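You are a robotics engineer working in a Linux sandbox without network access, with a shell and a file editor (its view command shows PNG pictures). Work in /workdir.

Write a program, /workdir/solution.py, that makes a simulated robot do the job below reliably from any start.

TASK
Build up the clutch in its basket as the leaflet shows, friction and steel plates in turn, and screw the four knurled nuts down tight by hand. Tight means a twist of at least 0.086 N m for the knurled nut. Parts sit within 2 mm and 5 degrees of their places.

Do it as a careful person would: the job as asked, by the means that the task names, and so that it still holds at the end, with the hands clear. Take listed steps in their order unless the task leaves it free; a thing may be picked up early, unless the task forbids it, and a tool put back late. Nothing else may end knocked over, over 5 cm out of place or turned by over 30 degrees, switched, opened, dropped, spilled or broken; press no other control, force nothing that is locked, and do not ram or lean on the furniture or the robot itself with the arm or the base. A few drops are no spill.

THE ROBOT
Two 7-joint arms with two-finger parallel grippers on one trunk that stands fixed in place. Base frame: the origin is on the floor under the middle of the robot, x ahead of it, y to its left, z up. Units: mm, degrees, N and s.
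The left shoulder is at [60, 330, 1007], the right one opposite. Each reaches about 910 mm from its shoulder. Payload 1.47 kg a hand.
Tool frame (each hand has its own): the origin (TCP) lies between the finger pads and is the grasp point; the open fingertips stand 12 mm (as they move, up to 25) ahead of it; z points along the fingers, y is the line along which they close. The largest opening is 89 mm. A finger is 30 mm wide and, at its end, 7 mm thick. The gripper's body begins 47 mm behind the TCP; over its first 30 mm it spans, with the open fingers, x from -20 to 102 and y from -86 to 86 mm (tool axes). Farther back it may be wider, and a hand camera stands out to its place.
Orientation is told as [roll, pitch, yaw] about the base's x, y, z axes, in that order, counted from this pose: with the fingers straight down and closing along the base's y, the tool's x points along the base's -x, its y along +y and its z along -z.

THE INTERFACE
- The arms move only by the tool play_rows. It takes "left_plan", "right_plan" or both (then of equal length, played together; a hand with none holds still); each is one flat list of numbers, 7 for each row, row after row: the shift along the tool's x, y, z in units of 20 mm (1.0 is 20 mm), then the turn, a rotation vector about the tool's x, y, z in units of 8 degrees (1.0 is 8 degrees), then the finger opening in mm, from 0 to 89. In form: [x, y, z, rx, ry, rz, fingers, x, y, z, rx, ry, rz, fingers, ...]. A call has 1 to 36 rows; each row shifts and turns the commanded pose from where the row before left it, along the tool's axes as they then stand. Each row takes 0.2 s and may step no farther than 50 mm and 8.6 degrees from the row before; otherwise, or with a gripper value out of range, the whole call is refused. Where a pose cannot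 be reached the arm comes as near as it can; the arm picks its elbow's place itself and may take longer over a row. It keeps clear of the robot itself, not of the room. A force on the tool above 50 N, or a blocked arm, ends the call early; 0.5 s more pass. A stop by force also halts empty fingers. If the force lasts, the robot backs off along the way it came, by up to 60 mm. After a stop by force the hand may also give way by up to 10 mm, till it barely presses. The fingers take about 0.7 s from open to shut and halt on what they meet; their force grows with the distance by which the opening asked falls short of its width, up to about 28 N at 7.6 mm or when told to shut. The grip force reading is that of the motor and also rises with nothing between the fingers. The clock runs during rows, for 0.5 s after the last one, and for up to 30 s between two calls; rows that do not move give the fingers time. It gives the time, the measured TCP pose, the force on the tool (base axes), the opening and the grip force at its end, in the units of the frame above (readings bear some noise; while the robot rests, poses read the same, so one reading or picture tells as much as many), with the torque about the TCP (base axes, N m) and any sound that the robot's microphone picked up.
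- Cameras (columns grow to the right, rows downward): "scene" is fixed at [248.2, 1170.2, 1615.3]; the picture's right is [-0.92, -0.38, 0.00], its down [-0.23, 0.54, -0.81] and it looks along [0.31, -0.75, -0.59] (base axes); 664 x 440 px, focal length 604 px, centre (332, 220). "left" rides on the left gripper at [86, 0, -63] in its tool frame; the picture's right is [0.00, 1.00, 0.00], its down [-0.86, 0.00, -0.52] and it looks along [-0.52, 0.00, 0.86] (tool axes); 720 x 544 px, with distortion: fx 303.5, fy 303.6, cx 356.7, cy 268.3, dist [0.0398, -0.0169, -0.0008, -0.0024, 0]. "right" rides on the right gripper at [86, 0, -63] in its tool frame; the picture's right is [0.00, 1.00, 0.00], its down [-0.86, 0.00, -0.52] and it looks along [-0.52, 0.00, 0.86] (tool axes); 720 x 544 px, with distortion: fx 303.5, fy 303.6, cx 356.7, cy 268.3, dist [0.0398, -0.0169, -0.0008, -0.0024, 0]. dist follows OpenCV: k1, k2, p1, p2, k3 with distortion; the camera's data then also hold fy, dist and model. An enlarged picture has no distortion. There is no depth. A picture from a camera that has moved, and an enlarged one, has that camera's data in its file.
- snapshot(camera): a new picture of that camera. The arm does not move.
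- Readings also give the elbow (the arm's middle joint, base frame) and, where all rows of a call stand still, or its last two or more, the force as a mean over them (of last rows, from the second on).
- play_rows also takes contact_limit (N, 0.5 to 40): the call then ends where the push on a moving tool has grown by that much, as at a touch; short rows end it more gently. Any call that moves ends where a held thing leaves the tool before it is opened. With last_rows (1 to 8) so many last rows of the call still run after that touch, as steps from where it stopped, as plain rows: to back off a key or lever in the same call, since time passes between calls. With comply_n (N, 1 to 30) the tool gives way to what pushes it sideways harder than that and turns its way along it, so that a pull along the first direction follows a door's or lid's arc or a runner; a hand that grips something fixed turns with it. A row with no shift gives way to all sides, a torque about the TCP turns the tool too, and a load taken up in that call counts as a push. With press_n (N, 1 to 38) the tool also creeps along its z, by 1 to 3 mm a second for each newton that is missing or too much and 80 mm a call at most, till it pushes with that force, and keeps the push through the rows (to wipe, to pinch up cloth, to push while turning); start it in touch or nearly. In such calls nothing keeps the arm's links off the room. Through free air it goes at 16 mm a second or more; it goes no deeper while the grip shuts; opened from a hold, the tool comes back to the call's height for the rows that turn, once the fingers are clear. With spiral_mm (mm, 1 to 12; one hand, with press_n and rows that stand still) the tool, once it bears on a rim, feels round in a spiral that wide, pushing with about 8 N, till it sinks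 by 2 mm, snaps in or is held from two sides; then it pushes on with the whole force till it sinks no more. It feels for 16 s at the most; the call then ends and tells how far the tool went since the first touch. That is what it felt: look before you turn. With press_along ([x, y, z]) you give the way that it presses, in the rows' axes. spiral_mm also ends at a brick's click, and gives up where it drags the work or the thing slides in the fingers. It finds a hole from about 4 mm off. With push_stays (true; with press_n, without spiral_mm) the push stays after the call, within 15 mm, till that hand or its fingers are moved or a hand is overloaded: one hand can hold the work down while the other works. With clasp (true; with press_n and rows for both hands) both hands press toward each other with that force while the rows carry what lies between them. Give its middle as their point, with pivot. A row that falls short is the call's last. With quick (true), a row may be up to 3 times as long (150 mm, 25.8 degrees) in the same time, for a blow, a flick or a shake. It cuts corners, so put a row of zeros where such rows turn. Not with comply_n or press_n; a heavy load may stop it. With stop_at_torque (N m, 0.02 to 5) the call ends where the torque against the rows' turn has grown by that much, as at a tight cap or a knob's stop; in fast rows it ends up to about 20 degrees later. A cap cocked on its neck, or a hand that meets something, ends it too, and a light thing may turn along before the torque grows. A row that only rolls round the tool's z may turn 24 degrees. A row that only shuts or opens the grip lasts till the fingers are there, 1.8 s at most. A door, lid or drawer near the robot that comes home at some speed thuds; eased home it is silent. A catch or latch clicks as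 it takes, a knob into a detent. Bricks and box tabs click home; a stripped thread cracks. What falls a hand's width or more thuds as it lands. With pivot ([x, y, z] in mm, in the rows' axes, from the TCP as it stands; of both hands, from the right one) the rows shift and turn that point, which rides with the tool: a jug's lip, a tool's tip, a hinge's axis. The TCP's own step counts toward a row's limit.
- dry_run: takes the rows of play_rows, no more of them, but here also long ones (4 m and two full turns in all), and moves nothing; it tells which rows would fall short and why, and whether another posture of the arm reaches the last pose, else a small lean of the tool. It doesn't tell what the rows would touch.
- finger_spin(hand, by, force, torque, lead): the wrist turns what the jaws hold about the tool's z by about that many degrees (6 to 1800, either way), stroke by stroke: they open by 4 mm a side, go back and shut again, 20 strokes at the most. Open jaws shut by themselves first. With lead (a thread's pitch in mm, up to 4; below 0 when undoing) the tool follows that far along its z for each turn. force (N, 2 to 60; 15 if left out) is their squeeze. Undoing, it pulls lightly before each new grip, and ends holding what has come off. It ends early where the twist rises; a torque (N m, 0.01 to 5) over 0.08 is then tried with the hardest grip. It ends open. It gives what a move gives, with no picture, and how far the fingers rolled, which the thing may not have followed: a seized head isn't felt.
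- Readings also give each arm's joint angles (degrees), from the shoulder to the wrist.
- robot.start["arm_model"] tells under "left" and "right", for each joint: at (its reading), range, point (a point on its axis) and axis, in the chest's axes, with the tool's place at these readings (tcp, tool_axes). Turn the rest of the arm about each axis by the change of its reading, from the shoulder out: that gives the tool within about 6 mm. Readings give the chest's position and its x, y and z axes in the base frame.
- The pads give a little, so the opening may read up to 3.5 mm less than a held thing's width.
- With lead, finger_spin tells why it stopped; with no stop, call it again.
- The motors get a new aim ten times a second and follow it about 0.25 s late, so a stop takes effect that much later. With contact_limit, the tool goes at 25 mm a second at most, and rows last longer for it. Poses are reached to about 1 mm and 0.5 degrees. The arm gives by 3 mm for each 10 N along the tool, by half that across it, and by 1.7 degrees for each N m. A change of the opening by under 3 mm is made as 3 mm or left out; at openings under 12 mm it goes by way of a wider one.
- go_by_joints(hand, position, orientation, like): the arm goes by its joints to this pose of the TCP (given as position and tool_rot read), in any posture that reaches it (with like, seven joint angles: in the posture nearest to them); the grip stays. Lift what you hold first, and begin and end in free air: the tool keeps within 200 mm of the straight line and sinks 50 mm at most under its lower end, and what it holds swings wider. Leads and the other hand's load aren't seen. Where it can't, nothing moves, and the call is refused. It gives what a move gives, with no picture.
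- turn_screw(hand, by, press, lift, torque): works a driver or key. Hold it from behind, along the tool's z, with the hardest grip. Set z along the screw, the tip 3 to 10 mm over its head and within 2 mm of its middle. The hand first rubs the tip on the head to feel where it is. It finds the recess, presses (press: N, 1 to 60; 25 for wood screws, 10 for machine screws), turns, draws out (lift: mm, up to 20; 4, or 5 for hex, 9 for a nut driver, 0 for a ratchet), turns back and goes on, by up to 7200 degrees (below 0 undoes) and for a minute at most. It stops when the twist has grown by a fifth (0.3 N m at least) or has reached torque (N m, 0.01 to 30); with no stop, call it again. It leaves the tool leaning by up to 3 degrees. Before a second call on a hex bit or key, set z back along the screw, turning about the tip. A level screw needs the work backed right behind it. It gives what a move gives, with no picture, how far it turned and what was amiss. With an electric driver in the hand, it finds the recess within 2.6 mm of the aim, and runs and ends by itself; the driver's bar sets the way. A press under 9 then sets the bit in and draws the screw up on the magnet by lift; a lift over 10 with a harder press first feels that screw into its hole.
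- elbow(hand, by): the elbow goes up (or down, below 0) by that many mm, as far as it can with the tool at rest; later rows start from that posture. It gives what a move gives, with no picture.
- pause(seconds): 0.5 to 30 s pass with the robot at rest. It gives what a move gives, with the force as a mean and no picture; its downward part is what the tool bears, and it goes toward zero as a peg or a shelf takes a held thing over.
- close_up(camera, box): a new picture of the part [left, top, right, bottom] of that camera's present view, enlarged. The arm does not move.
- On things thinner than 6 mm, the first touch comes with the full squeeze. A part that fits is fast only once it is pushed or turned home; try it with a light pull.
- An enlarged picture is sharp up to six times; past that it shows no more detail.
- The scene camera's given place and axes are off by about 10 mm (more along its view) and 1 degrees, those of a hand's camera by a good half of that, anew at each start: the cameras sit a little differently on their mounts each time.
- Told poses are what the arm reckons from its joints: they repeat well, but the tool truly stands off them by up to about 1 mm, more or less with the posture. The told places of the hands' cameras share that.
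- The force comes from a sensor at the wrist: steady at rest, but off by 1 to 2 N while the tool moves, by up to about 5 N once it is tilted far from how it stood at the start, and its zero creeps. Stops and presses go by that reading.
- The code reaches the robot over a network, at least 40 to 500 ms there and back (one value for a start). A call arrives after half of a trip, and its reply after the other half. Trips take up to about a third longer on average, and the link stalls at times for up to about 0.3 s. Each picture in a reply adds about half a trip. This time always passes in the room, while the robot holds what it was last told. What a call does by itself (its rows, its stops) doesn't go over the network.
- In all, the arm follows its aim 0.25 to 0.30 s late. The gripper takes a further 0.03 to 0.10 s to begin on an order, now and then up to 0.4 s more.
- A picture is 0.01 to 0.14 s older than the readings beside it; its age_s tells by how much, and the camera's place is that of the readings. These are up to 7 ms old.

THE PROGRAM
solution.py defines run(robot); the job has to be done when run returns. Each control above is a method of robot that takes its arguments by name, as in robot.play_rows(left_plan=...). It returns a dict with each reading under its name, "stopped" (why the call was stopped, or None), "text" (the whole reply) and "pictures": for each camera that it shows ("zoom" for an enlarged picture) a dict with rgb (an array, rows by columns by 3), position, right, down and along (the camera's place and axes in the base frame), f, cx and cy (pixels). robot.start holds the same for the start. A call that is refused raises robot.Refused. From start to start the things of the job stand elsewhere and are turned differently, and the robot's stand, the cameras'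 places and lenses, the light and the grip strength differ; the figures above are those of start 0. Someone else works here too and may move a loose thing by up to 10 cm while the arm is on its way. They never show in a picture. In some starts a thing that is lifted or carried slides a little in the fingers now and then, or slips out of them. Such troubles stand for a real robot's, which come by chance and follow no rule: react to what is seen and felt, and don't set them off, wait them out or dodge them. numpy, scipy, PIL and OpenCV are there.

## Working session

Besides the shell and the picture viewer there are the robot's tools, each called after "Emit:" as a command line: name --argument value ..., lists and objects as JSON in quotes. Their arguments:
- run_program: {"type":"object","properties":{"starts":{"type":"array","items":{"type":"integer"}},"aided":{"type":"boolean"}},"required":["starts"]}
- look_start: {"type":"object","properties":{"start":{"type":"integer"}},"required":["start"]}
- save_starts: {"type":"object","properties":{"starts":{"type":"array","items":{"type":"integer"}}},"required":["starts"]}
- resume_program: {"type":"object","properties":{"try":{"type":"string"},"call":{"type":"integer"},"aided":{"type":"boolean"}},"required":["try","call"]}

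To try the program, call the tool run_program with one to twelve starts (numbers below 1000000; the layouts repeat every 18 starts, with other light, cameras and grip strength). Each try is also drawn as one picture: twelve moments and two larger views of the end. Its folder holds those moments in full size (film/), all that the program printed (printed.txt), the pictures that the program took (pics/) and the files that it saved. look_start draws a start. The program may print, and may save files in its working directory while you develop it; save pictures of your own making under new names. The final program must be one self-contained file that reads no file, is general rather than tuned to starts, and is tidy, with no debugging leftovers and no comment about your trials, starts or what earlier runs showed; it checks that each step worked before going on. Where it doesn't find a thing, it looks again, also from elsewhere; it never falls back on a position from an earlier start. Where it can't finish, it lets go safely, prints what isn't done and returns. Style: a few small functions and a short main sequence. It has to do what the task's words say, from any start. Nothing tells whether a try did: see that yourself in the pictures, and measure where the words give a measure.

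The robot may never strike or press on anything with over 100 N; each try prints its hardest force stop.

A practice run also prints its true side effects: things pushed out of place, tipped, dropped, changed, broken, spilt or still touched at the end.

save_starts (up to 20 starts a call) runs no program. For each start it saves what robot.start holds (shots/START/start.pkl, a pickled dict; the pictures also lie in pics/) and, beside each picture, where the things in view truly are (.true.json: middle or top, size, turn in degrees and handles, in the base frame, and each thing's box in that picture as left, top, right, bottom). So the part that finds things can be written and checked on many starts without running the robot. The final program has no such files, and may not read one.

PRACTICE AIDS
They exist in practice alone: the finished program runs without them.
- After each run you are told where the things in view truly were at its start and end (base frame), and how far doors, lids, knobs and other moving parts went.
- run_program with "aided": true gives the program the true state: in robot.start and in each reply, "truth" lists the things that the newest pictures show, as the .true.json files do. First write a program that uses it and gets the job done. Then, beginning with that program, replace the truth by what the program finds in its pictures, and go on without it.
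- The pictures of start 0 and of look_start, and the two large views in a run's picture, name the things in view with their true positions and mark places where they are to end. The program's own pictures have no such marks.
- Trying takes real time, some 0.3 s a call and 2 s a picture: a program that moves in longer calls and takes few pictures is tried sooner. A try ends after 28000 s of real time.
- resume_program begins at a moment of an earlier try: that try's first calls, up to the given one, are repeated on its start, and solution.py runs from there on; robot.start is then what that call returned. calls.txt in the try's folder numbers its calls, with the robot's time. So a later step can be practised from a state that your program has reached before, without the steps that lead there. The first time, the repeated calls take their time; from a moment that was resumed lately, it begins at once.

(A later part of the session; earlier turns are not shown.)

```bash
cd /workdir; cat src/d_job.py
```

```text
# ---------------------------------------------------------------- finding the parts

PLATES = (FRICTION, STEEL, FRICTION, STEEL, FRICTION, STEEL, FRICTION)
LOOSE = (HUB, FRICTION, STEEL, PRESSURE, SPRING, NUT, LIFTER)
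EYE, CARRY, CLEAR = 235, 112, 66    # above the bench: the camera for a look, a load, and all loose things
STATIONS = (('right', 690, -170), ('left', 690, 430), ('left', 690, 130))


class Work:
    """The arms and what is known of the bench."""

    def __init__(self, robot):
        self.left, self.right = Arm(robot, 'left'), Arm(robot, 'right')
        self.bench = 740.      # a first guess at its height; measured along with the cameras
        self.loose = {}        # for each kind of part, where such parts were last seen
        self.basket = self.hub = None
        self.handover = None   # a vacated place on the rack that both arms reach, and the heading for it
        self.busy = None       # the arm that is over the bench
        self.taken = None      # the part that it holds, where it took it and the tool's pose there

    def use(self, arm):
        """Send the other arm out of the way."""
        if self.busy not in (None, arm):
            self.busy.stand_by()
        self.busy = arm
        return arm

    def look_down(self, arm, point, size, heading=0., lean=15., height=EYE, opening=None):
        """A picture from straight above the point."""
        tool = hand_pose((*point[:2], self.bench + height), heading, lean) @ shift(*-CAMERA[:3, 3])
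        self.use(arm).travel(tool, self.bench + CARRY, opening=opening, rest=3)
        return arm.look(point, size)

    def overview(self, station):
        side, x, y = station
        middle = shift(x, y, self.bench)
        return self.look_down(getattr(self, side), middle[:3, 3], 420, height=340, opening=89), middle


def calibrate(work, station, part):
    """Find how the hand's camera sits, from views of one plate.  Tells the plate's height."""
    arm = getattr(work, station[0])
    for _ in range(3):
        view, middle = work.overview(station)
        plates = spot(view, part, raised(middle, part.rest), 200)
        if not plates:
            station = station[0], station[1] - 40, station[2] + 60 * arm.sign
            continue
        plate = min(plates, key=lambda pose: norm(pose[:3, 3] - arm.shoulder))
        views, poses = [], []
        for heading, lean, height, aside in ((0, 15, 200, 0), (-45, 15, 90, 0), (-45, 0, 130, -30), (0, 0, 90, 0),
                                             (45, 0, 130, 30), (45, 18, 90, 0), (0, 18, 90, -30)):
            arm.go(hand_pose(plate[:3, 3] + (0, aside, height), heading, lean), rest=3)
            view = arm.look(plate[:3, 3], 170)
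            for pose in spot(view, part, plate, 30)[:1]:
                views.append(view)
                poses.append(pose)
        if len(views) >= 6:
            mount, plate, score = find_mount(views, poses, part)
            if score > .7:
                arm.mount = mount
                return plate[2, 3]
    raise Trouble(f'the {arm.side} camera could not be set up on a {part.name}')


def survey(work):
    """Look over the whole bench and note where the parts lie."""
    seen = {part: [] for part in (BASKET, *LOOSE)}
    for station in STATIONS:
        view, middle = work.overview(station)
        for part, poses in seen.items():
            for pose in spot(view, part, raised(middle, part.rest), 220, LEVEL if part.period else RESTING, .5):
                if all(apart(pose, other) > 12 for other in poses):
                    poses.append(pose)
    if work.basket is None:
        if not seen[BASKET]:
            return
        work.basket = seen[BASKET][0]
    work.loose = {part: [pose for pose in seen[part] if apart(pose, work.basket) > 50] for part in LOOSE}
    work.loose[STEEL] = [pose for pose in work.loose[STEEL] if all(apart(pose, hub) > 12 for hub in seen[HUB])]
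    small = work.loose[SPRING] + work.loose[NUT]
    work.loose[LIFTER] = [pose for pose in work.loose[LIFTER] if sum(12 < apart(pose, p) < 70 for p in small) > 3]


def frame_size(part):
    return 170 if part.radius > 20 else 60


def find(work, part):
    """A loose part's pose, seen just now from above, with the view and the arm that took it."""
    for _ in range(3):
        places = work.loose.get(part, [])
        places.sort(key=lambda pose: (apart(pose, work.basket) > 50, norm(pose[:3, 3] - work.left.shoulder)))
        while places:
            guess = places.pop(0)
            near = work.left.reaches(hand_pose(guess[:3, 3], work.left.bearing(guess), 8, TIP))
            arm = work.left if near or guess[1, 3] > 0 else work.right
            view = work.look_down(arm, guess[:3, 3], frame_size(part), opening=min(44, part.width + 8))
            poses = spot(view, part, guess, 15, LEVEL if part.period else RESTING)
            if poses:
                return poses[0], view, arm
        survey(work)
    raise Trouble(f'no {part.name} was found')


# ---------------------------------------------------------------- taking and carrying
# A grasp is the tool's pose in the frame of the part that it holds.  The ring plates are held
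# from within by spreading the fingers, so that they stay level when let go; all else is pinched.

def free_opening(part):
    return part.width + (-6 if part in PLATES else 6)


def turned_to(heading, part, pose, grasp):
    """The part at this pose or a like one, turned so that the tool is headed as nearly as can be that way."""
    turn = wrap(heading - yaw_of(pose @ grasp))
    return pose @ shift(rz=part.period * round(turn / part.period) if part.period else turn)


def ring_grips(work, arm, part, pose, view):
    """Tool poses with the fingers inside a plate's ring, where the bench below is clear, the best first."""
    clutter = cv2.GaussianBlur(view.clutter(pose, 45), (0, 0), 2)
    prints = np.array([(x, side * (part.width / 2 + y), 0)
                       for x in (-20, -16, -8, 0, 8, 16, 20) for y in (-4, 0, 4) for side in (1, -1)])
    options = []
    for heading in range(-60, 61, 3):
        turn = heading - yaw_of(pose)
        if part is STEEL and abs(wrap(turn, part.period)) > 9:    # the fingers would meet the studs
            continue
        x, y, _ = np.round(prints @ shift(rz=turn)[:3, :3].T).astype(int).T + 45
        for lean in range(10 if arm is work.left else 4, 25):
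            depth = 2 + 15 * np.tan(np.radians(lean))
            tool = pose @ hand_pose(part.middle[:3] / 2, turn, lean, tip(part.width) - depth)
            tool = raised(tool, max(0, work.bench - lowest_tip(tool, part.width - 11)))
            options.append((100 * clutter[y, x].mean() + lean + abs(heading) / 20, tool))
    return [tool for _, tool in sorted(options, key=lambda option: option[0])]


def grips(work, arm, part, pose, view, grasp, heading):
    """The tool poses from which the part may be taken, the best first, and the opening for them."""
    if part in PLATES:
        return ring_grips(work, arm, part, pose, view), part.width - 11
    if arm is work.right:
        return [hand_pose(pose[:3, 3] + (0, 0, 13), 0, lean, TIP) for lean in (8, 12, 16)], 40
    opening = {HUB: 75, PRESSURE: 36}.get(part, part.width + 9)
    return [turned_to(arm.bearing(pose) if part.period else heading, part, pose, grasp) @ grasp], opening


def descend(work, arm, tool, opening=None):
    """Go over all loose things to the tool's pose, feeling the way down.  Tells whether it got there."""
    height = max(36, work.bench + CLEAR - lowest_tip(tool, opening or 16))
    arm.travel(raised(tool, height), work.bench + CARRY, opening=opening, rest=3)
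    arm.settle(raised(tool, height), 1)
    if arm.lower(height - 3) > 2:
        return False
    arm.go(tool, step=3., rest=0)
    return True


def take(work, part, grasp=None, heading=0.):
    """Bring a part of this kind into the left hand, by way of the right one if need be.  Tells the grasp."""
    pose, view, arm = find(work, part)
    tools, opening = grips(work, arm, part, pose, view, grasp, heading)
    tool = next(filter(arm.reaches, tools), None)
    work.loose[part].append(pose)
    if tool is None:
        raise Trouble(f'the {part.name} lies out of reach')
    if not descend(work, arm, tool, opening):
        raise Trouble(f'the fingers met something above the {part.name}')
    work.taken = part, pose, tool
    if part in PLATES:
        arm.jaws(part.width + 8)
    elif abs(arm.jaws(0) - part.width) > 4:
        raise Trouble(f'the fingers did not close on the {part.name}')
    work.loose[part].pop()
    held = inv(pose) @ arm.pose
    arm.go(raised(arm.aim, 20), step=8., rest=0)
    arm.go(raised(arm.aim, work.bench + CARRY - 20 - pose[2, 3]), step=25., rest=0)
    if arm is work.right:
        hand_over(work, part, held)
        return take(work, part, grasp, heading)
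    if part is STEEL and work.handover is None:
        work.handover = shift(*pose[:3, 3]), yaw_of(tool)
    return held


def in_hand(arm, part, grasp):
    """The grasp as the camera sees it now."""
    guess = arm.pose @ inv(grasp)
    if part in PLATES or abs(arm.read('gripper_width') - part.width) < 4:
        view = arm.look(guess @ part.middle, 150 if part.period else 50)
        spread = FREE if part.period else (.1, 2, 3, .5, 1, .01)
        starts = [guess] + (likely_poses(view, part, guess, 12)[:1] if part.period else [])
        fits = [fit(view, part, raised(start, up), spread) for start in starts for up in (0, 2, -2)]
        pose, score = max(fits, key=lambda result: result[1])
        if score > .35:
            aside = between(arm.pose, pose)[1]    # fingers let a thing go midway between them
            return inv(pose) @ arm.pose @ shift(y=aside)
    raise Trouble(f'the {part.name} is no longer held as it was taken')


def carry(work, arm, part, grasp, goal, height):
    """Hold the part that high over its goal, wherever it now sits in the fingers.  Tells the grasp."""
    arm.travel(raised(goal @ grasp, work.bench + CARRY - goal[2, 3]), 0, step=30.)
    seen = in_hand(arm, part, grasp)
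    for _ in range(3):
        grasp = seen
        arm.settle(raised(goal @ grasp, height), .8 if part in PLATES else .5)
        seen = in_hand(arm, part, grasp)
        slid = between(inv(grasp), inv(seen))
        if norm(slid[:3]) < 1.5 and norm(slid[3:]) < 3:
            return grasp
    raise Trouble(f'the {part.name} keeps sliding in the fingers')


def let_go(work, opening):
    """Free what is held and draw the fingers up, with a feel for anything that comes along."""
    arm = work.busy
    arm.jaws(opening)
    work.taken = None
    if arm.play(arm.rows(raised(arm.aim, 12), step=4., rest=0), contact_limit=8):
        raise Trouble('the fingers caught on something')


def hand_over(work, part, grasp):
    """Lay what the right hand holds on the vacated place of the rack, for the left hand."""
    if work.handover is None:
        raise Trouble(f'there is no place to hand the {part.name} over')
    arm, (place, heading) = work.right, work.handover
    goal = place @ shift(rz=wrap(heading - yaw_of(grasp)))
    carry(work, arm, part, grasp, goal, 20)
    arm.lower(20, 3)
    let_go(work, free_opening(part))
    work.loose[part].append(goal)


def put_back(work):
    """Lay down whatever the hand may still hold at the place where it was taken."""
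    if work.taken:
        (part, pose, tool), arm = work.taken, work.busy
        if part in PLATES or arm.read('gripper_width') > 4:
            descend(work, arm, tool)
        work.loose[part].append(pose)
        let_go(work, free_opening(part))


# ---------------------------------------------------------------- building up the clutch

def stud_tops(work):
    """Crosswise, a far one first."""
    tops = [work.hub @ shift(rz=angle) @ shift(25, 0, STUD_TOP) for angle in (45, 135, 225, 315)]
    far = int(np.argmax([norm(top[:3, 3] - work.left.shoulder) for top in tops]))
    return [shift(*tops[(far + k) % 4][:3, 3]) for k in (0, 2, 1, 3)]


def look_in(work, part, guess, spread, heading=None, reach=5):
    """The part's pose in the clutch, from above; None if it is not there."""
    heading = work.left.bearing(guess) if heading is None else heading
    view = work.look_down(work.left, (guess @ part.middle)[:3], frame_size(part) - 20, heading)
    poses = spot(view, part, guess, reach, spread, .35)
    return poses[0] if poses else None


def install(work, part, seat, put, play):
    """Put a part in until it is seen to lie at its seat's height, within the play.  Tells its pose."""
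    def seen():
        pose = look_in(work, STEEL_RIM if part is STEEL else part, seat, FREE if part.period else LEVEL)
        return pose, pose is not None and abs(pose[2, 3] - seat[2, 3]) < play and tilt_of(pose) < 2.5

    for _ in range(4):
        try:
            put(work, part, seat)
        except Trouble as trouble:
            print(f'Trying again: {trouble}.')
            put_back(work)
        pose, seated = seen()
        for _ in range(3):
            if pose is not None and not seated and part in PLATES:
                rub_down(work, seat)
                pose, seated = seen()
        if seated:
            return pose
        if pose is not None:
            work.loose[part].append(pose)
    raise Trouble(f'the {part.name} could not be seated')


def put_hub(work, part, seat):
    arm = work.left
    grasp = take(work, part, hand_pose((0, 0, 46), 45, 12, 7))
    carry(work, arm, part, grasp, turned_to(arm.bearing(seat), part, seat, grasp), RIM + 5)
    arm.lower(RIM + 8, 6)
    let_go(work, 66)


def put_plate(work, part, seat):
    """Lower a plate into the basket's mouth, in line with the slots or splines, and let it sink in."""
    arm = work.left
    grasp = take(work, part)
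    carry(work, arm, part, grasp, turned_to(0, part, seat, grasp), work.hub[2, 3] + RIM + 12 - seat[2, 3])
    arm.lower(lowest_tip(arm.aim, free_opening(part)) - work.hub[2, 3] - SPLINES - 1.5)
    let_go(work, free_opening(part))


def rub_down(work, seat):
    """Press on a plate that hangs, with a fingertip on each side of the hub, and rub it round until it drops."""
    arm = work.left
    tool = hand_pose(work.hub[:3, 3] + (2, 0, RIM + 12), yaw_of(work.basket), 9, tip(83))
    arm.travel(tool, work.bench + CARRY, opening=83, step=15., rest=3)
    arm.lower(lowest_tip(arm.aim, 83) - seat[2, 3])
    turns = np.arange(24) * np.pi / 4
    ring = [shift(1.5 * np.cos(a), 1.5 * np.sin(a)) @ arm.aim @ shift(rz=2 * np.sin(a / 3)) for a in turns]
    arm.play([(pose, 83) for pose in [arm.aim] * 4 + ring + [arm.aim] * 2], press_n=6)
    let_go(work, 83)


def put_lifter(work, part, seat):
    """The pads hold it near their front edge, so that their backings pass behind the studs."""
    arm = work.left
    heading = arm.bearing(seat) + wrap(yaw_of(work.hub) + 45 - arm.bearing(seat), 90)
    grasp = take(work, part, hand_pose((0, 0, 21), 0, 8, TIP) @ shift(-10.5), heading)
    carry(work, arm, part, grasp, turned_to(heading, part, seat, grasp), 40)
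    arm.lower(42)
    let_go(work, 21)


def put_pressure_plate(work, part, seat):
    arm, height = work.left, work.hub[2, 3] + STUD_TOP + 5 - seat[2, 3]
    grasp = take(work, part, hand_pose((0, 0, 13), 45, 8, TIP) @ shift(-11))
    carry(work, arm, part, grasp, turned_to(arm.bearing(seat), part, seat, grasp), height)
    arm.lower(height + 2)
    let_go(work, 29)


def put_spring(work, part, seat):
    arm, heading = work.left, work.left.bearing(seat)
    grasp = take(work, part, hand_pose((0, 0, 15), 0, 16, TIP), heading)
    carry(work, arm, part, grasp, turned_to(heading, part, seat, grasp), work.hub[2, 3] + STUD_TOP + 5 - seat[2, 3])
    arm.lower(lowest_tip(arm.aim) - work.hub[2, 3] - KNOB - 2.5, 3)
    let_go(work, 21)


def find_stud(work, top, heading=None):
    for turn in (0, 20, -20):
        pose = look_in(work, STUD, top, RESTING, (work.left.bearing(top) if heading is None else heading) + turn)
        if pose is not None:
            return shift(*pose[:3, 3])
    raise Trouble('a stud is not where it should be')


def fit_hub(work):
    basket = look_in(work, BASKET, work.basket, LEVEL, -45)
    if basket is None:
        raise Trouble('the basket is not where it was seen')
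    work.basket = basket
    hub = install(work, HUB, basket, put_hub, 3)
    work.hub = shift(*hub[:3, 3], rz=yaw_of(hub))


def fit_plate(work, part, height):
    seat = shift(*work.hub[:3, 3], rz=yaw_of(work.basket if part is FRICTION else work.hub))
    install(work, part, raised(seat, height), put_plate, 1.6)


def fit_lifter(work):
    install(work, LIFTER, raised(work.hub, 6), put_lifter, 7)


def fit_pressure_plate(work):
    install(work, PRESSURE, raised(work.hub, 22.5), put_pressure_plate, 2)


def fit_spring(work, top):
    install(work, SPRING, raised(find_stud(work, top), 27.5 - STUD_TOP), put_spring, 7)


# ---------------------------------------------------------------- the nuts

PITCH = 1.     # mm a turn
TIGHT = .1     # N m, with a margin over what is asked


def stroke_for(arm, top):
    """The lean and the headings, clockwise, through which the hand can turn a nut on this stud."""
    for lean in range(4, 25, 2):
        for sweep in (119, 102, 85):
            headings = arm.bearing(top) + np.arange(sweep / 2, -sweep / 2 - 1, -8.5)
            if all(arm.reaches(hand_pose(top[:3, 3] + (0, 0, 12), heading, lean, TIP)) for heading in headings):
                return lean, headings
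    raise Trouble('a stud is out of reach')


def turn_nut(arm, point, lean, headings, held=False):
    """One stroke about the upright axis through the point between the fingertips.  Tells where it then is."""
    sink = np.outer(headings - headings[0], (0, 0, PITCH / 360))
    turn = [hand_pose(point + down, heading, lean, TIP) for heading, down in zip(headings, sink)]
    back = [] if held else [(arm.aim, 22)] * 2 + [(pose, 22) for pose in turn[-2::-1]] + [(turn[0], 0)] * 3
    if arm.play(back + [(pose, 0) for pose in turn[1:] + turn[-1:] * 2]):
        raise Trouble('the hand was stopped while turning a nut')
    return point + sink[-1]


def twist_held(arm, point):
    """Open the fingers, and tell by how much the torque about the nut's axis falls."""
    def torque():
        return (arm.read('moment') + np.cross(arm.read('position') - point, arm.read('force')) / 1000)[2]

    before = torque()
    arm.jaws(22)
    return before - torque()


def tighten(work, point, lean, headings, strokes):
    """Turn until two strokes end against the twist of a tight nut."""
    firm = 0
    for _ in range(strokes):
        point = turn_nut(work.left, point, lean, headings)
        firm += twist_held(work.left, point) > TIGHT
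        if firm == 2:
            return let_go(work, 22)
    raise Trouble('a nut does not come tight')


def fit_nut(work, top):
    arm = work.left
    lean, headings = stroke_for(arm, top)
    top = find_stud(work, top, headings[len(headings) // 2])
    grasp = take(work, NUT, hand_pose((0, 0, 6.5), 0, lean, TIP), headings[0])
    carry(work, arm, NUT, grasp, turned_to(headings[0], NUT, top, grasp), 4)
    arm.lower(9, 3)
    point = turn_nut(arm, (arm.aim @ shift(z=TIP))[:3, 3], lean, headings, held=True)
    work.taken = None
    point[:2] = top[:2, 3]
    sweep = headings[0] - headings[-1]
    for _ in range(int(3.5 * 360 / sweep)):
        point = turn_nut(arm, point, lean, headings)
    tighten(work, point, lean, headings, int(3 * 360 / sweep))


def retighten(work, top):
    arm = work.left
    lean, headings = stroke_for(arm, top)
    nut = look_in(work, NUT, raised(top, -7.5), RESTING)
    if nut is None:
        raise Trouble('a nut is not on its stud')
    point = nut[:3, 3] + (0, 0, 6.5)
    arm.travel(hand_pose(point + (0, 0, 18), headings[-1], lean, TIP), work.bench + CARRY, opening=22, rest=3)
    arm.lower(18)
    tighten(work, point, lean, headings, 6)


# ---------------------------------------------------------------- the job

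def prepare(work):
    work.right.unfold()
    work.left.unfold()
    work.bench = calibrate(work, STATIONS[1], FRICTION) - RAILS
    calibrate(work, STATIONS[0], STEEL)
    survey(work)


def steps(work):
    """The leaflet's steps in their order, each with its name."""
    yield 'finding the parts', prepare, ()
    yield 'the hub', fit_hub, ()
    height = 4.4
    for number, part in enumerate(PLATES, 1):
        yield f'plate {number} ({part.name})', fit_plate, (part, height)
        height += part.edges[:, 2].max()
    yield 'the lifter', fit_lifter, ()
    yield 'the pressure plate', fit_pressure_plate, ()
    for name, step in (('spring', fit_spring), ('nut', fit_nut), ('final tightening', retighten)):
        for number, top in enumerate(stud_tops(work), 1):
            yield f'{name} {number}', step, (top,)


def run(robot):
    work = Work(robot)
    for name, step, arguments in steps(work):
        try:
            step(work, *arguments)
        except Trouble as trouble:
            print(f'Not done: {name} and all after it, because {trouble}.')
            put_back(work)
            break
    work.busy.stand_by()
```

```bash
cd /workdir; cat dev/build.py dev/debug.py dev/x1.py dev/x2.py dev/off2.py dev/sh2.py; ls runs
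```

```text
import sys,base64,argparse,pickle
p=argparse.ArgumentParser(); p.add_argument('--stop'); p.add_argument('--resume'); p.add_argument('--truth',action='store_true'); p.add_argument('--clean',action='store_true'); p.add_argument('--extra'); a=p.parse_args()
s=''.join(open(f'/workdir/src/{n}.py').read() for n in ('a_geo','b_see','c_arm','d_job'))
if not a.clean:
    r=base64.b64encode(open(a.resume,'rb').read()) if a.resume else None
    if r: print('resume at call',pickle.load(open(a.resume,'rb'))['calls'])
    s+=f'\n\nSTOP={a.stop!r}; TRUTH={a.truth}; RESUME={r!r}\n'+open('/workdir/dev/debug.py').read()
    if a.extra: s+=open(a.extra).read()
compile(s,'solution.py','exec'); open('/workdir/solution.py','w').write(s)


# ======================= development instrumentation =======================
import pickle, time, traceback, base64
np.set_printoptions(precision=2, suppress=True, linewidth=200)
LOG = open('log.txt', 'w'); STATE = dict(n=0, clock=0, calls=0, t0=time.time(), robot=None, work=None)
def log(*a): print(f"[{STATE['calls']:4d} {STATE['clock']:6.1f}]", *a, file=LOG, flush=True)
def v6(M):
    return np.r_[M[:3, 3], yaw_of(M), tilt_of(M) if M[2, 2] > 0 else 180 - tilt_of(M)]
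class Spy:
    def __init__(s, r): s._r = r; s.start = r.start; s.Refused = r.Refused
    def __getattr__(s, k):
        f = getattr(s._r, k)
        def g(**kw):
            r = f(**kw); STATE['calls'] += 1; STATE['clock'] = r.get('clock', STATE['clock'])
            if r.get('stopped'): log('   STOP', str(r['stopped'])[:150])
            t = r.get('text', '')
            for line in t.split('\n'):
                if any(w in line.lower() for w in ('sound', 'heard', 'short', 'thud', 'click', 'crack')): log('   TEXT', line[:200])
            return r
        return g
_look = Arm.look
def look(s, point, size):
    v = _look(s, point, size); STATE['n'] += 1; v.n = STATE['n']
    cv2.imwrite(f'v{v.n:03d}.jpg', v.rgb[:, :, ::-1], [cv2.IMWRITE_JPEG_QUALITY, 95])
    pickle.dump(dict(told=v.told, pose=v.pose, focal=v.focal, centre=v.centre, tool=s.pose, width=s.read('gripper_width')), open(f'v{v.n:03d}.pkl', 'wb'))
    STATE['view'] = v
    return v
Arm.look = look
def draw(v, part, poses):
    im = v.rgb[:, :, ::-1].copy()
    for p in poses:
        p = p if part.period else p @ v.facing(p)
        for u in v.pixels(placed(part.edges, p)[:, :3]): cv2.circle(im, tuple(np.clip(u * 16, -1e5, 1e5).astype(int).tolist()), 12, (0, 0, 255), -1, cv2.LINE_AA, 4)
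    cv2.imwrite(f'd{v.n:03d}.jpg', im)
_fit = fit
def fit(view, part, guess, spread):
    p, s = _fit(view, part, guess, spread); STATE.setdefault('scores', []).append(round(float(s), 2)); return p, s
_spot = spot
def spot(view, part, guess, reach, *a, **k):
    STATE['scores'] = []; r = _spot(view, part, guess, reach, *a, **k)
    if reach < 100: draw(view, part, r); log(f'  spot v{view.n}', part.name, [v6(p) for p in r[:2]], 'off', between(guess, r[0])[:3] if r else '', sorted(STATE['scores'])[::-1][:3])
    else: log(f'  spot v{view.n}', part.name, [p[:3, 3].round().astype(int).tolist() for p in r])
    return r
TRUE = {'hub': 'clutch hub', 'lifter': 'clutch lifter', 'spring': 'clutch spring', 'nut': 'knurled nut'}
def truth(arm, part, pose):
    if 'truth' not in STATE['robot'].start or not TRUTH: return ''
    t = [t for t in STATE['robot'].snapshot(camera=arm.side).get('truth', []) if t['name'] == TRUE.get(part.name, part.name)]
    if not t: return 'truth none'
    t = min(t, key=lambda t: norm(np.array(t['centre']) - pose[:3, 3]))
    return f"truth {t['centre']} yaw {t['yaw']} tilt {t['tilt']}"
_in_hand = in_hand
def in_hand(arm, part, grasp):
    STATE['scores'] = []
    try:
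        g = _in_hand(arm, part, grasp)
    except Trouble:
        log('  in_hand FAILED', STATE['n'], STATE['scores'], 'w', arm.read('gripper_width'), truth(arm, part, arm.pose)); raise
    p = arm.pose @ inv(g); q = arm.pose @ inv(grasp); draw(STATE['view'], part, [p])
    d = np.r_[(inv(arm.pose) @ p)[:3, 3] - (inv(arm.pose) @ q)[:3, 3], tilt_of(inv(q) @ p), wrap(yaw_of(inv(q) @ p), part.period) if part.period else 0]
    log(f"  in_hand v{STATE['n']}", part.name, v6(p), 'moved(tool)', d, STATE['scores'], 'w', arm.read('gripper_width'), truth(arm, part, p))
    return g
def wrap_method(name):
    f = getattr(Arm, name)
    def g(s, *a, **k):
        r = f(s, *a, **k)
        log('  ', s.side[0], name, [round(float(x), 1) for x in a if np.ndim(x) == 0], '->', None if r is None else np.round(r, 1), v6(s.pose), 'err', s.pose[:3, 3] - s.aim[:3, 3], 'F', s.read('force'), 'w', s.read('gripper_width'), s.read('grip_force'))
        return r
    setattr(Arm, name, g)
for _n in ('lower', 'jaws', 'settle'): wrap_method(_n)
def wrap_function(name, show):
    f = globals()[name]
    def g(*a, **k):
        r = f(*a, **k); log('  ', name, *show(r, *a)); return r
    globals()[name] = g
wrap_function('find_mount', lambda r, *a: (between(np.eye(4), r[0]), v6(r[1]), round(r[2], 2)))
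wrap_function('twist_held', lambda r, *a: (round(r, 3),))
wrap_function('turn_nut', lambda r, arm, *a: (r, 'F', arm.read('force'), 'M', arm.read('moment'), 'w', arm.read('gripper_width'), 'err', arm.pose[:3, 3] - arm.aim[:3, 3]))
wrap_function('stroke_for', lambda r, *a: (r[0], r[1][[0, -1]]))
def restore(work):
    d = pickle.loads(base64.b64decode(RESUME)); STATE['calls'] = d['calls']
    for k, v in d['work'].items(): setattr(work, k, v)
    work.loose = {p: d['loose'].get(p.name, []) for p in LOOSE}
    for a in (work.left, work.right):
        for k, v in d[a.side].items(): setattr(a, k, v)
        if norm(between(a.aim, a.pose)) > 3: a.aim = a.pose; a.opening = float(a.read('gripper_width'))
    work.busy = getattr(work, d['busy'])
    return d
_steps = steps
def steps(work):
    STATE['work'] = work; skip = RESUME is not None
    if skip: d = restore(work)
    for item in _steps(work):
        if skip and item[0] != d['name']: continue
        skip = False
        log('==', item[0], f"real {time.time() - STATE['t0']:.0f}")
        if work.busy:
            pickle.dump(dict(name=item[0], calls=STATE['calls'], work={k: v for k, v in vars(work).items() if k not in ('left', 'right', 'loose', 'busy')}, loose={p.name: v for p, v in work.loose.items()}, busy=work.busy.side,
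                         **{a.side: dict(aim=a.aim, opening=a.opening, mount=a.mount) for a in (work.left, work.right)}), open('state_' + item[0].split(' (')[0].replace(' ', '_') + '.pkl', 'wb'))
        if item[0] == STOP: print('stopped before', STOP); return
        yield item
_Trouble_init = Trouble.__init__
def _ti(s, *a): _Trouble_init(s, *a); log('!! TROUBLE', *a)
Trouble.__init__ = _ti
_run = run
def run(robot):
    STATE['robot'] = robot = Spy(robot)
    if RESUME is not None: robot.start = {**robot.start, 'chest position': [0, 0, 1007]}
    try: _run(robot)
    except Exception: log(traceback.format_exc()); print(traceback.format_exc()[-400:])
    log('end', f"real {time.time() - STATE['t0']:.0f}")
_install = install
def install(work, part, seat, *a):
    p = _install(work, part, seat, *a)
    if TRUTH:
        t = [t for t in STATE['robot'].snapshot(camera='left').get('truth', []) if norm(np.array(t['centre'][:2]) - seat[:2, 3]) < 10 and t['name'] == TRUE.get(part.name, part.name)]
        log('  TRUTH', [(t['name'][:10], t['centre'], t['tilt']) for t in t][-1:])
    return p
_turn_nut = turn_nut
def turn_nut(arm, point, lean, headings, held=False):
    if held: log('   nut contact', truth(arm, NUT, arm.pose @ shift(z=TIP)), point)
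    r = _turn_nut(arm, point, lean, headings, held)
    if held:
        a = arm.aim; f = arm.read('force'); arm.go(raised(a, 1.5), rest=2); log('   tug', arm.read('force') - f, truth(arm, NUT, arm.pose @ shift(z=TIP))); arm.go(a, rest=0)
    return r
def steps(work):
    restore(work)
    def test(work):
        seat = raised(work.hub, 4.4 + 13)
        for i in range(2):
            rub_down(work, seat); log(STATE['robot'].pause(seconds=.5)['text'][:300])
            check_seated(work, STEEL, seat, 1.6)
    yield 'test', test, ()
_play = Arm.play
def play(s, steps, **o):
    r = _play(s, steps, **o)
    if 'press_n' in o: log('press', v6(s.pose), s.read('force'), 'tip', lowest_tip(s.pose, 83), s.reading['text'][:400])
    return r
Arm.play = play
import pickle,re,glob,time
exec(open('/workdir/src/a_geo.py').read()+open('/workdir/src/b_see.py').read()+open('/workdir/src/c_arm.py').read()+open('/workdir/src/d_job.py').read())
np.set_printoptions(precision=2,suppress=True,linewidth=200)
def view(run,n):
    d=pickle.load(open(f'/workdir/runs/{run}/v{n:03d}.pkl','rb')); P=d['pose']
    v=View(dict(position=P[:3,3],right=P[:3,0],down=P[:3,1],along=P[:3,2],f=d['focal'],cx=d['centre'][0],cy=d['centre'][1],rgb=cv2.imread(f'/workdir/runs/{run}/v{n:03d}.jpg')[:,:,::-1]),np.eye(4))
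    v.tool=d['tool']; v.width=d['width']; v.told=d['told']; return v
def v6(M): return np.r_[M[:3,3],yaw_of(M),tilt_of(M)]
def draw(v,part,poses,im=None,col=(0,0,255)):
    im=v.rgb[:,:,::-1].copy() if im is None else im
    for p in poses:
        for u in v.pixels(placed(part.edges,p)[:,:3]): cv2.circle(im,tuple(np.clip(u*16,-1e5,1e5).astype(int).tolist()),12,col,-1,cv2.LINE_AA,4)
    return im
def sheet(ims,cols):
    ims=[cv2.copyMakeBorder(i[:546,:720],0,546-min(546,i.shape[0]),0,720-min(720,i.shape[1]),0) for i in ims]
    while len(ims)%cols: ims.append(ims[0]*0)
    im=np.vstack([np.hstack(ims[i:i+cols]) for i in range(0,len(ims),cols)])
    if im.shape[1]>1700: im=cv2.resize(im,None,fx=1700/im.shape[1],fy=1700/im.shape[1],interpolation=cv2.INTER_AREA)
    cv2.imwrite('/workdir/dev/show.png',im)
import sys,cv2,numpy as np,os,pickle
cols=int(sys.argv[1]); ims=[]
for n in sys.argv[2:]:
    if not n.startswith('dev'): n='runs/'+n
    if os.path.exists(f'{n}.png'): a=cv2.imread(f'{n}.png')
    elif os.path.exists(f'{n}.jpg'): a=cv2.imread(f'{n}.jpg')
    elif n.endswith(('.png','.jpg')): a=cv2.imread(n)
    else:
        r=pickle.load(open(f'{n}.pkl','rb')); p=r['pictures']; a=(p.get('zoom') or list(p.values())[0])['rgb'][:,:,::-1]
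    im=np.zeros((546,720,3),np.uint8); a=a[:546,:720]; im[:a.shape[0],:a.shape[1]]=a
    cv2.putText(im,n[5:],(5,20),0,.7,(0,0,255),2); ims.append(im)
while len(ims)%cols: ims.append(ims[0]*0)
im=np.vstack([np.hstack(ims[i:i+cols]) for i in range(0,len(ims),cols)])
if im.shape[1]>1700: im=cv2.resize(im,None,fx=1700/im.shape[1],fy=1700/im.shape[1],interpolation=cv2.INTER_AREA)
cv2.imwrite('dev/show.png',im)
002_start1
003_start0
004_start0
005_start0
006_start0
007_start0
008_start0
009_start0
010_start0
011_start0
012_start0
013_start0
014_start0
015_start0
016_start0
017_start0
018_start0
019_start0
020_start0
021_start0
022_start0
022_start1
022_start10
022_start11
022_start2
022_start3
022_start4
022_start5
022_start6
022_start7
022_start8
022_start9
023_start1
023_start2
023_start3
023_start4
024_start1
024_start16
024_start2
024_start3
024_start4
024_start8
025_start16
025_start2
025_start4
025_start8
026_start8
027_start10
027_start11
027_start5
027_start6
027_start7
027_start9
```

```bash
cd /workdir; sed -n '/== nut 1/,$p' runs/027_start5/log.txt | cut -c1-230; ls runs/027_start5 | grep -v '^[vd][0-9]'
```

```text
[ 434  611.0] == nut 1 real 1011
[ 434  611.0]    stroke_for 18 [ 28.48 -56.52]
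[ 436  612.6]   spot v95 stud [array([802.84, 143.61, 831.32,  -0.  ,   0.  ])] off [-0.69 -0.76  0.  ] [0.94]
[ 438  615.1]   spot v96 nut [array([576.79, 114.97, 756.01,  -0.  ,   0.  ])] off [-0.78  0.13  0.  ] [0.81]
[ 439  617.7]    l settle [1.0] -> None [570.1 110.7 831.8  28.6  17.9] err [-0.03 -0.29  0.02] F [-0.5  0.3 -0.3] w 23.5 0.0
[ 440  620.5]    l lower [43.0] -> -0.2 [570.3 111.1 788.5  28.6  17.9] err [ 0.24  0.1  -0.27] F [-0.5  0.4 -0.3] w 23.5 0.0
[ 442  623.1]    l jaws [0.0] -> 15.7 [570.2 111.2 785.4  28.6  17.9] err [ 0.06 -0.19 -0.31] F [-0.6  0.2  0.2] w 15.7 27.4
[ 447  628.1]   in_hand v97 nut [802.86 143.94 849.51  -0.     0.76] moved(tool) [-0.11  0.11  0.06  0.76  0.  ] [0.76, 0.34, 0.75] w 15.7 truth [803.0, 143.0, 859.0] yaw 175.0 tilt 0
[ 448  629.7]    l settle [0.5] -> None [795.6 139.7 864.2  28.7  18.2] err [-0.11 -0.06 -0.19] F [-0.5  0.4 -0.6] w 15.7 27.7
[ 450  629.7]   in_hand v98 nut [802.35 143.22 834.97  -0.03   0.34] moved(tool) [ 0.02  0.   -0.22  0.18  0.  ] [0.74, 0.72, 0.72] w 15.7 truth [802.0, 142.0, 845.0] yaw 175.0 tilt 0
[ 451  631.2]    STOP stopped in row 3 (left hand): the force on the tool changed by as much as was asked; the commanded pose now lies on the row's line, as far along as th
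[ 451  631.2]    l lower [9.0, 3.0] -> 3.6 [795.6 139.6 859.   28.7  18.2] err [-0.15 -0.15  0.02] F [-0.1  0.2  0.3] w 15.7 27.6
[ 452  631.2]    nut contact truth [803.0, 142.0, 839.0] yaw 175.0 tilt 0 [802.54 143.35 835.83]
[ 453  634.4]    turn_nut [802.54 143.35 835.6 ] F [0.6 0.5 2. ] M [-0.09 -0.11 -0.01] w 15.7 err [-0.32  0.06  0.72]
[ 455  636.3]    tug [-0.9  0.4 -5.6] truth [802.0, 142.0, 839.0] yaw 90.0 tilt 0
[ 457  644.1]    turn_nut [802.84 143.61 835.36] F [-0.2 -1.5  2.3] M [-0.11 -0.11 -0.01] w 15.9 err [-0.27 -0.14  1.72]
[ 458  650.9]    turn_nut [802.84 143.61 835.12] F [-0.3 -1.4  2.4] M [-0.09 -0.11 -0.02] w 15.9 err [-0.34 -0.49  1.92]
[ 459  657.7]    turn_nut [802.84 143.61 834.89] F [-0.2 -1.7  2. ] M [-0.06 -0.1   0.  ] w 15.9 err [ 0.18 -0.7   1.62]
[ 460  664.5]    turn_nut [802.84 143.61 834.65] F [ 0.4 -1.7  2.2] M [-0.17 -0.06  0.  ] w 15.7 err [ 0.19 -1.12  2.12]
[ 461  671.3]    turn_nut [802.84 143.61 834.42] F [ 0.4 -1.5  2.2] M [-0.18 -0.05 -0.01] w 15.7 err [ 0.02 -0.51  1.62]
[ 462  678.1]    turn_nut [802.84 143.61 834.18] F [ 0.4 -1.6  2.1] M [-0.14 -0.09  0.  ] w 15.9 err [-0.19 -0.24  2.02]
[ 463  685.7]    turn_nut [802.84 143.61 833.94] F [-0.7  2.3  1.2] M [-0.06 -0.07  0.  ] w 15.9 err [0.09 0.26 1.22]
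[ 464  692.5]    turn_nut [802.84 143.61 833.71] F [-0.8  0.8  1.4] M [-0.1  -0.07  0.  ] w 15.9 err [-0.31 -0.02  0.42]
[ 465  699.3]    turn_nut [802.84 143.61 833.47] F [-0.3  0.9 -0.2] M [-0.06 -0.04 -0.01] w 15.7 err [-0.3  -0.13  0.02]
[ 466  706.1]    turn_nut [802.84 143.61 833.24] F [ 0.2 -1.2  2.1] M [-0.12 -0.1  -0.01] w 15.9 err [ 0.   -0.91  0.82]
[ 467  712.9]    turn_nut [802.84 143.61 833.  ] F [ 0.9 -1.1  2.3] M [-0.11 -0.09 -0.01] w 15.9 err [-0.2  -0.64  1.12]
[ 468  719.7]    turn_nut [802.84 143.61 832.76] F [-1.7  0.6  2.3] M [-0.1  -0.11 -0.01] w 15.9 err [-0.24 -0.49  0.53]
[ 469  726.5]    turn_nut [802.84 143.61 832.53] F [-0.9  1.1 -0.3] M [-0.1  -0.08 -0.02] w 15.7 err [-0.34 -0.07  0.13]
[ 470  733.4]    turn_nut [802.84 143.61 832.29] F [ 0.  -1.6  2.2] M [-0.08 -0.12  0.  ] w 15.7 err [-0.12 -0.71  0.83]
[ 471  740.4]    turn_nut [802.84 143.61 832.06] F [ 0.1  0.  -0.1] M [-0.06 -0.04 -0.01] w 15.9 err [-0.21 -0.23 -0.07]
[ 472  741.8]    l jaws [22.0] -> 22.0 [798.5 149.7 855.3 -56.5  18. ] err [-0.21 -0.23  0.03] F [-0.4  0.5  0. ] w 22.0 0.1
[ 472  741.8]    twist_held -0.021
[ 473  748.4]    turn_nut [802.84 143.61 831.82] F [-1.1  0.3  2.1] M [-0.13 -0.1  -0.01] w 15.9 err [-0.29 -0.23  0.72]
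[ 474  749.8]    l jaws [22.0] -> 22.0 [798.4 149.8 854.8 -56.4  18.1] err [-0.29 -0.13 -0.18] F [-0.6  0.6 -0.2] w 22.0 0.0
[ 474  749.8]    twist_held -0.016
[ 475  756.4]    turn_nut [802.84 143.61 831.58] F [0.  0.1 2.1] M [-0.11 -0.07 -0.02] w 15.9 err [-0.24 -0.09  1.03]
[ 476  757.8]    l jaws [22.0] -> 22.0 [798.5 149.6 854.5 -56.5  18.1] err [-0.14 -0.29 -0.27] F [-0.4  0.7  0. ] w 22.0 0.0
[ 476  757.8]    twist_held -0.02
[ 477  764.4]    turn_nut [802.84 143.61 831.35] F [-0.4 -0.6  2.2] M [-0.13 -0.16 -0.02] w 15.7 err [ 0.05 -0.8   1.13]
[ 478  765.8]    l jaws [22.0] -> 22.0 [798.4 150.1 854.3 -56.5  18. ] err [-0.25  0.2  -0.27] F [-0.4  0.6 -0.2] w 22.0 0.1
[ 478  765.8]    twist_held -0.025
[ 479  772.4]    turn_nut [802.84 143.61 831.11] F [-0.3  0.3  2.3] M [-0.14 -0.07 -0.03] w 15.9 err [-0.36 -0.37  0.73]
[ 480  773.8]    l jaws [22.0] -> 21.5 [798.  149.7 853.7 -56.5  18.1] err [-0.66 -0.17 -0.57] F [-0.5  0.7 -0.2] w 21.5 0.1
[ 480  773.8]    twist_held -0.039
[ 481  780.4]    turn_nut [802.84 143.61 830.87] F [ 0.3  0.2 -0.2] M [-0.09 -0.03  0.04] w 15.7 err [-0.37  0.13  0.43]
[ 482  781.8]    l jaws [22.0] -> 22.0 [798.3 149.9 854.5 -56.4  18. ] err [-0.37  0.03  0.43] F [-0.6  0.5  0. ] w 22.0 0.1
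[ 482  781.8]    twist_held 0.026
[ 483  788.4]    turn_nut [802.84 143.61 830.64] F [-1.   0.1  1.8] M [-0.09 -0.08  0.05] w 15.9 err [-0.27 -0.16  0.73]
[ 484  789.8]    l jaws [22.0] -> 22.0 [798.4 149.7 853.4 -56.3  18.1] err [-0.27 -0.16 -0.47] F [-0.6  0.7 -0.2] w 22.0 0.1
[ 484  789.8]    twist_held 0.045
[ 485  796.4]    turn_nut [802.84 143.61 830.4 ] F [1.  0.7 2.1] M [-0.14 -0.08  0.  ] w 15.9 err [-0.14 -0.18  0.53]
[ 486  797.8]    l jaws [22.0] -> 21.5 [798.5 149.7 853.2 -56.5  18. ] err [-0.24 -0.18 -0.37] F [-0.5  0.6 -0.1] w 21.5 0.1
[ 486  797.8]    twist_held -0.02
[ 487  804.4]    turn_nut [802.84 143.61 830.17] F [-0.3  1.2  2.3] M [-0.14 -0.05  0.01] w 15.9 err [-0.26 -0.25  0.33]
[ 488  805.9]    l jaws [22.0] -> 21.5 [798.4 149.8 852.9 -56.3  18. ] err [-0.26 -0.05 -0.47] F [-0.5  0.7 -0.2] w 21.5 0.0
[ 488  805.9]    twist_held -0.004
[ 489  812.5]    turn_nut [802.84 143.61 829.93] F [0.2 0.6 2.2] M [-0.12 -0.09  0.  ] w 15.7 err [-0.05 -0.06  0.63]
[ 490  813.9]    l jaws [22.0] -> 22.0 [798.8 149.6 853.1 -56.4  18. ] err [ 0.15 -0.26 -0.07] F [-0.5  0.6  0. ] w 22.0 0.1
[ 490  813.9]    twist_held -0.024
[ 491  820.5]    turn_nut [802.84 143.61 829.69] F [-0.2  0.7  2.4] M [-0.04 -0.09  0.  ] w 15.9 err [-0.23 -0.1   0.93]
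[ 492  821.9]    l jaws [22.0] -> 22.0 [798.6 150.1 852.8 -56.4  17.9] err [-0.13  0.2  -0.07] F [-0.7  0.5 -0.1] w 22.0 0.1
[ 492  821.9]    twist_held -0.024
[ 493  828.5]    turn_nut [802.84 143.61 829.46] F [-1.1  0.5  2.2] M [-0.11 -0.1   0.  ] w 15.9 err [-0.34 -0.07  0.43]
[ 494  829.9]    l jaws [22.0] -> 22.0 [798.4 149.7 852.2 -56.6  17.9] err [-0.24 -0.17 -0.47] F [-0.7  0.6 -0.1] w 22.0 0.0
[ 494  829.9]    twist_held -0.017
[ 494  829.9] !! TROUBLE a nut does not come tight
[ 495  833.0] end real 1704
calls.txt
film
film.png
log.txt
pics
printed.txt
solution.py
state_nut_1.pkl
state_plate_1.pkl
state_plate_2.pkl
state_plate_3.pkl
state_plate_4.pkl
state_plate_5.pkl
state_plate_6.pkl
state_plate_7.pkl
state_spring_1.pkl
state_spring_2.pkl
state_spring_3.pkl
state_spring_4.pkl
state_the_hub.pkl
state_the_lifter.pkl
state_the_pressure_plate.pkl
```

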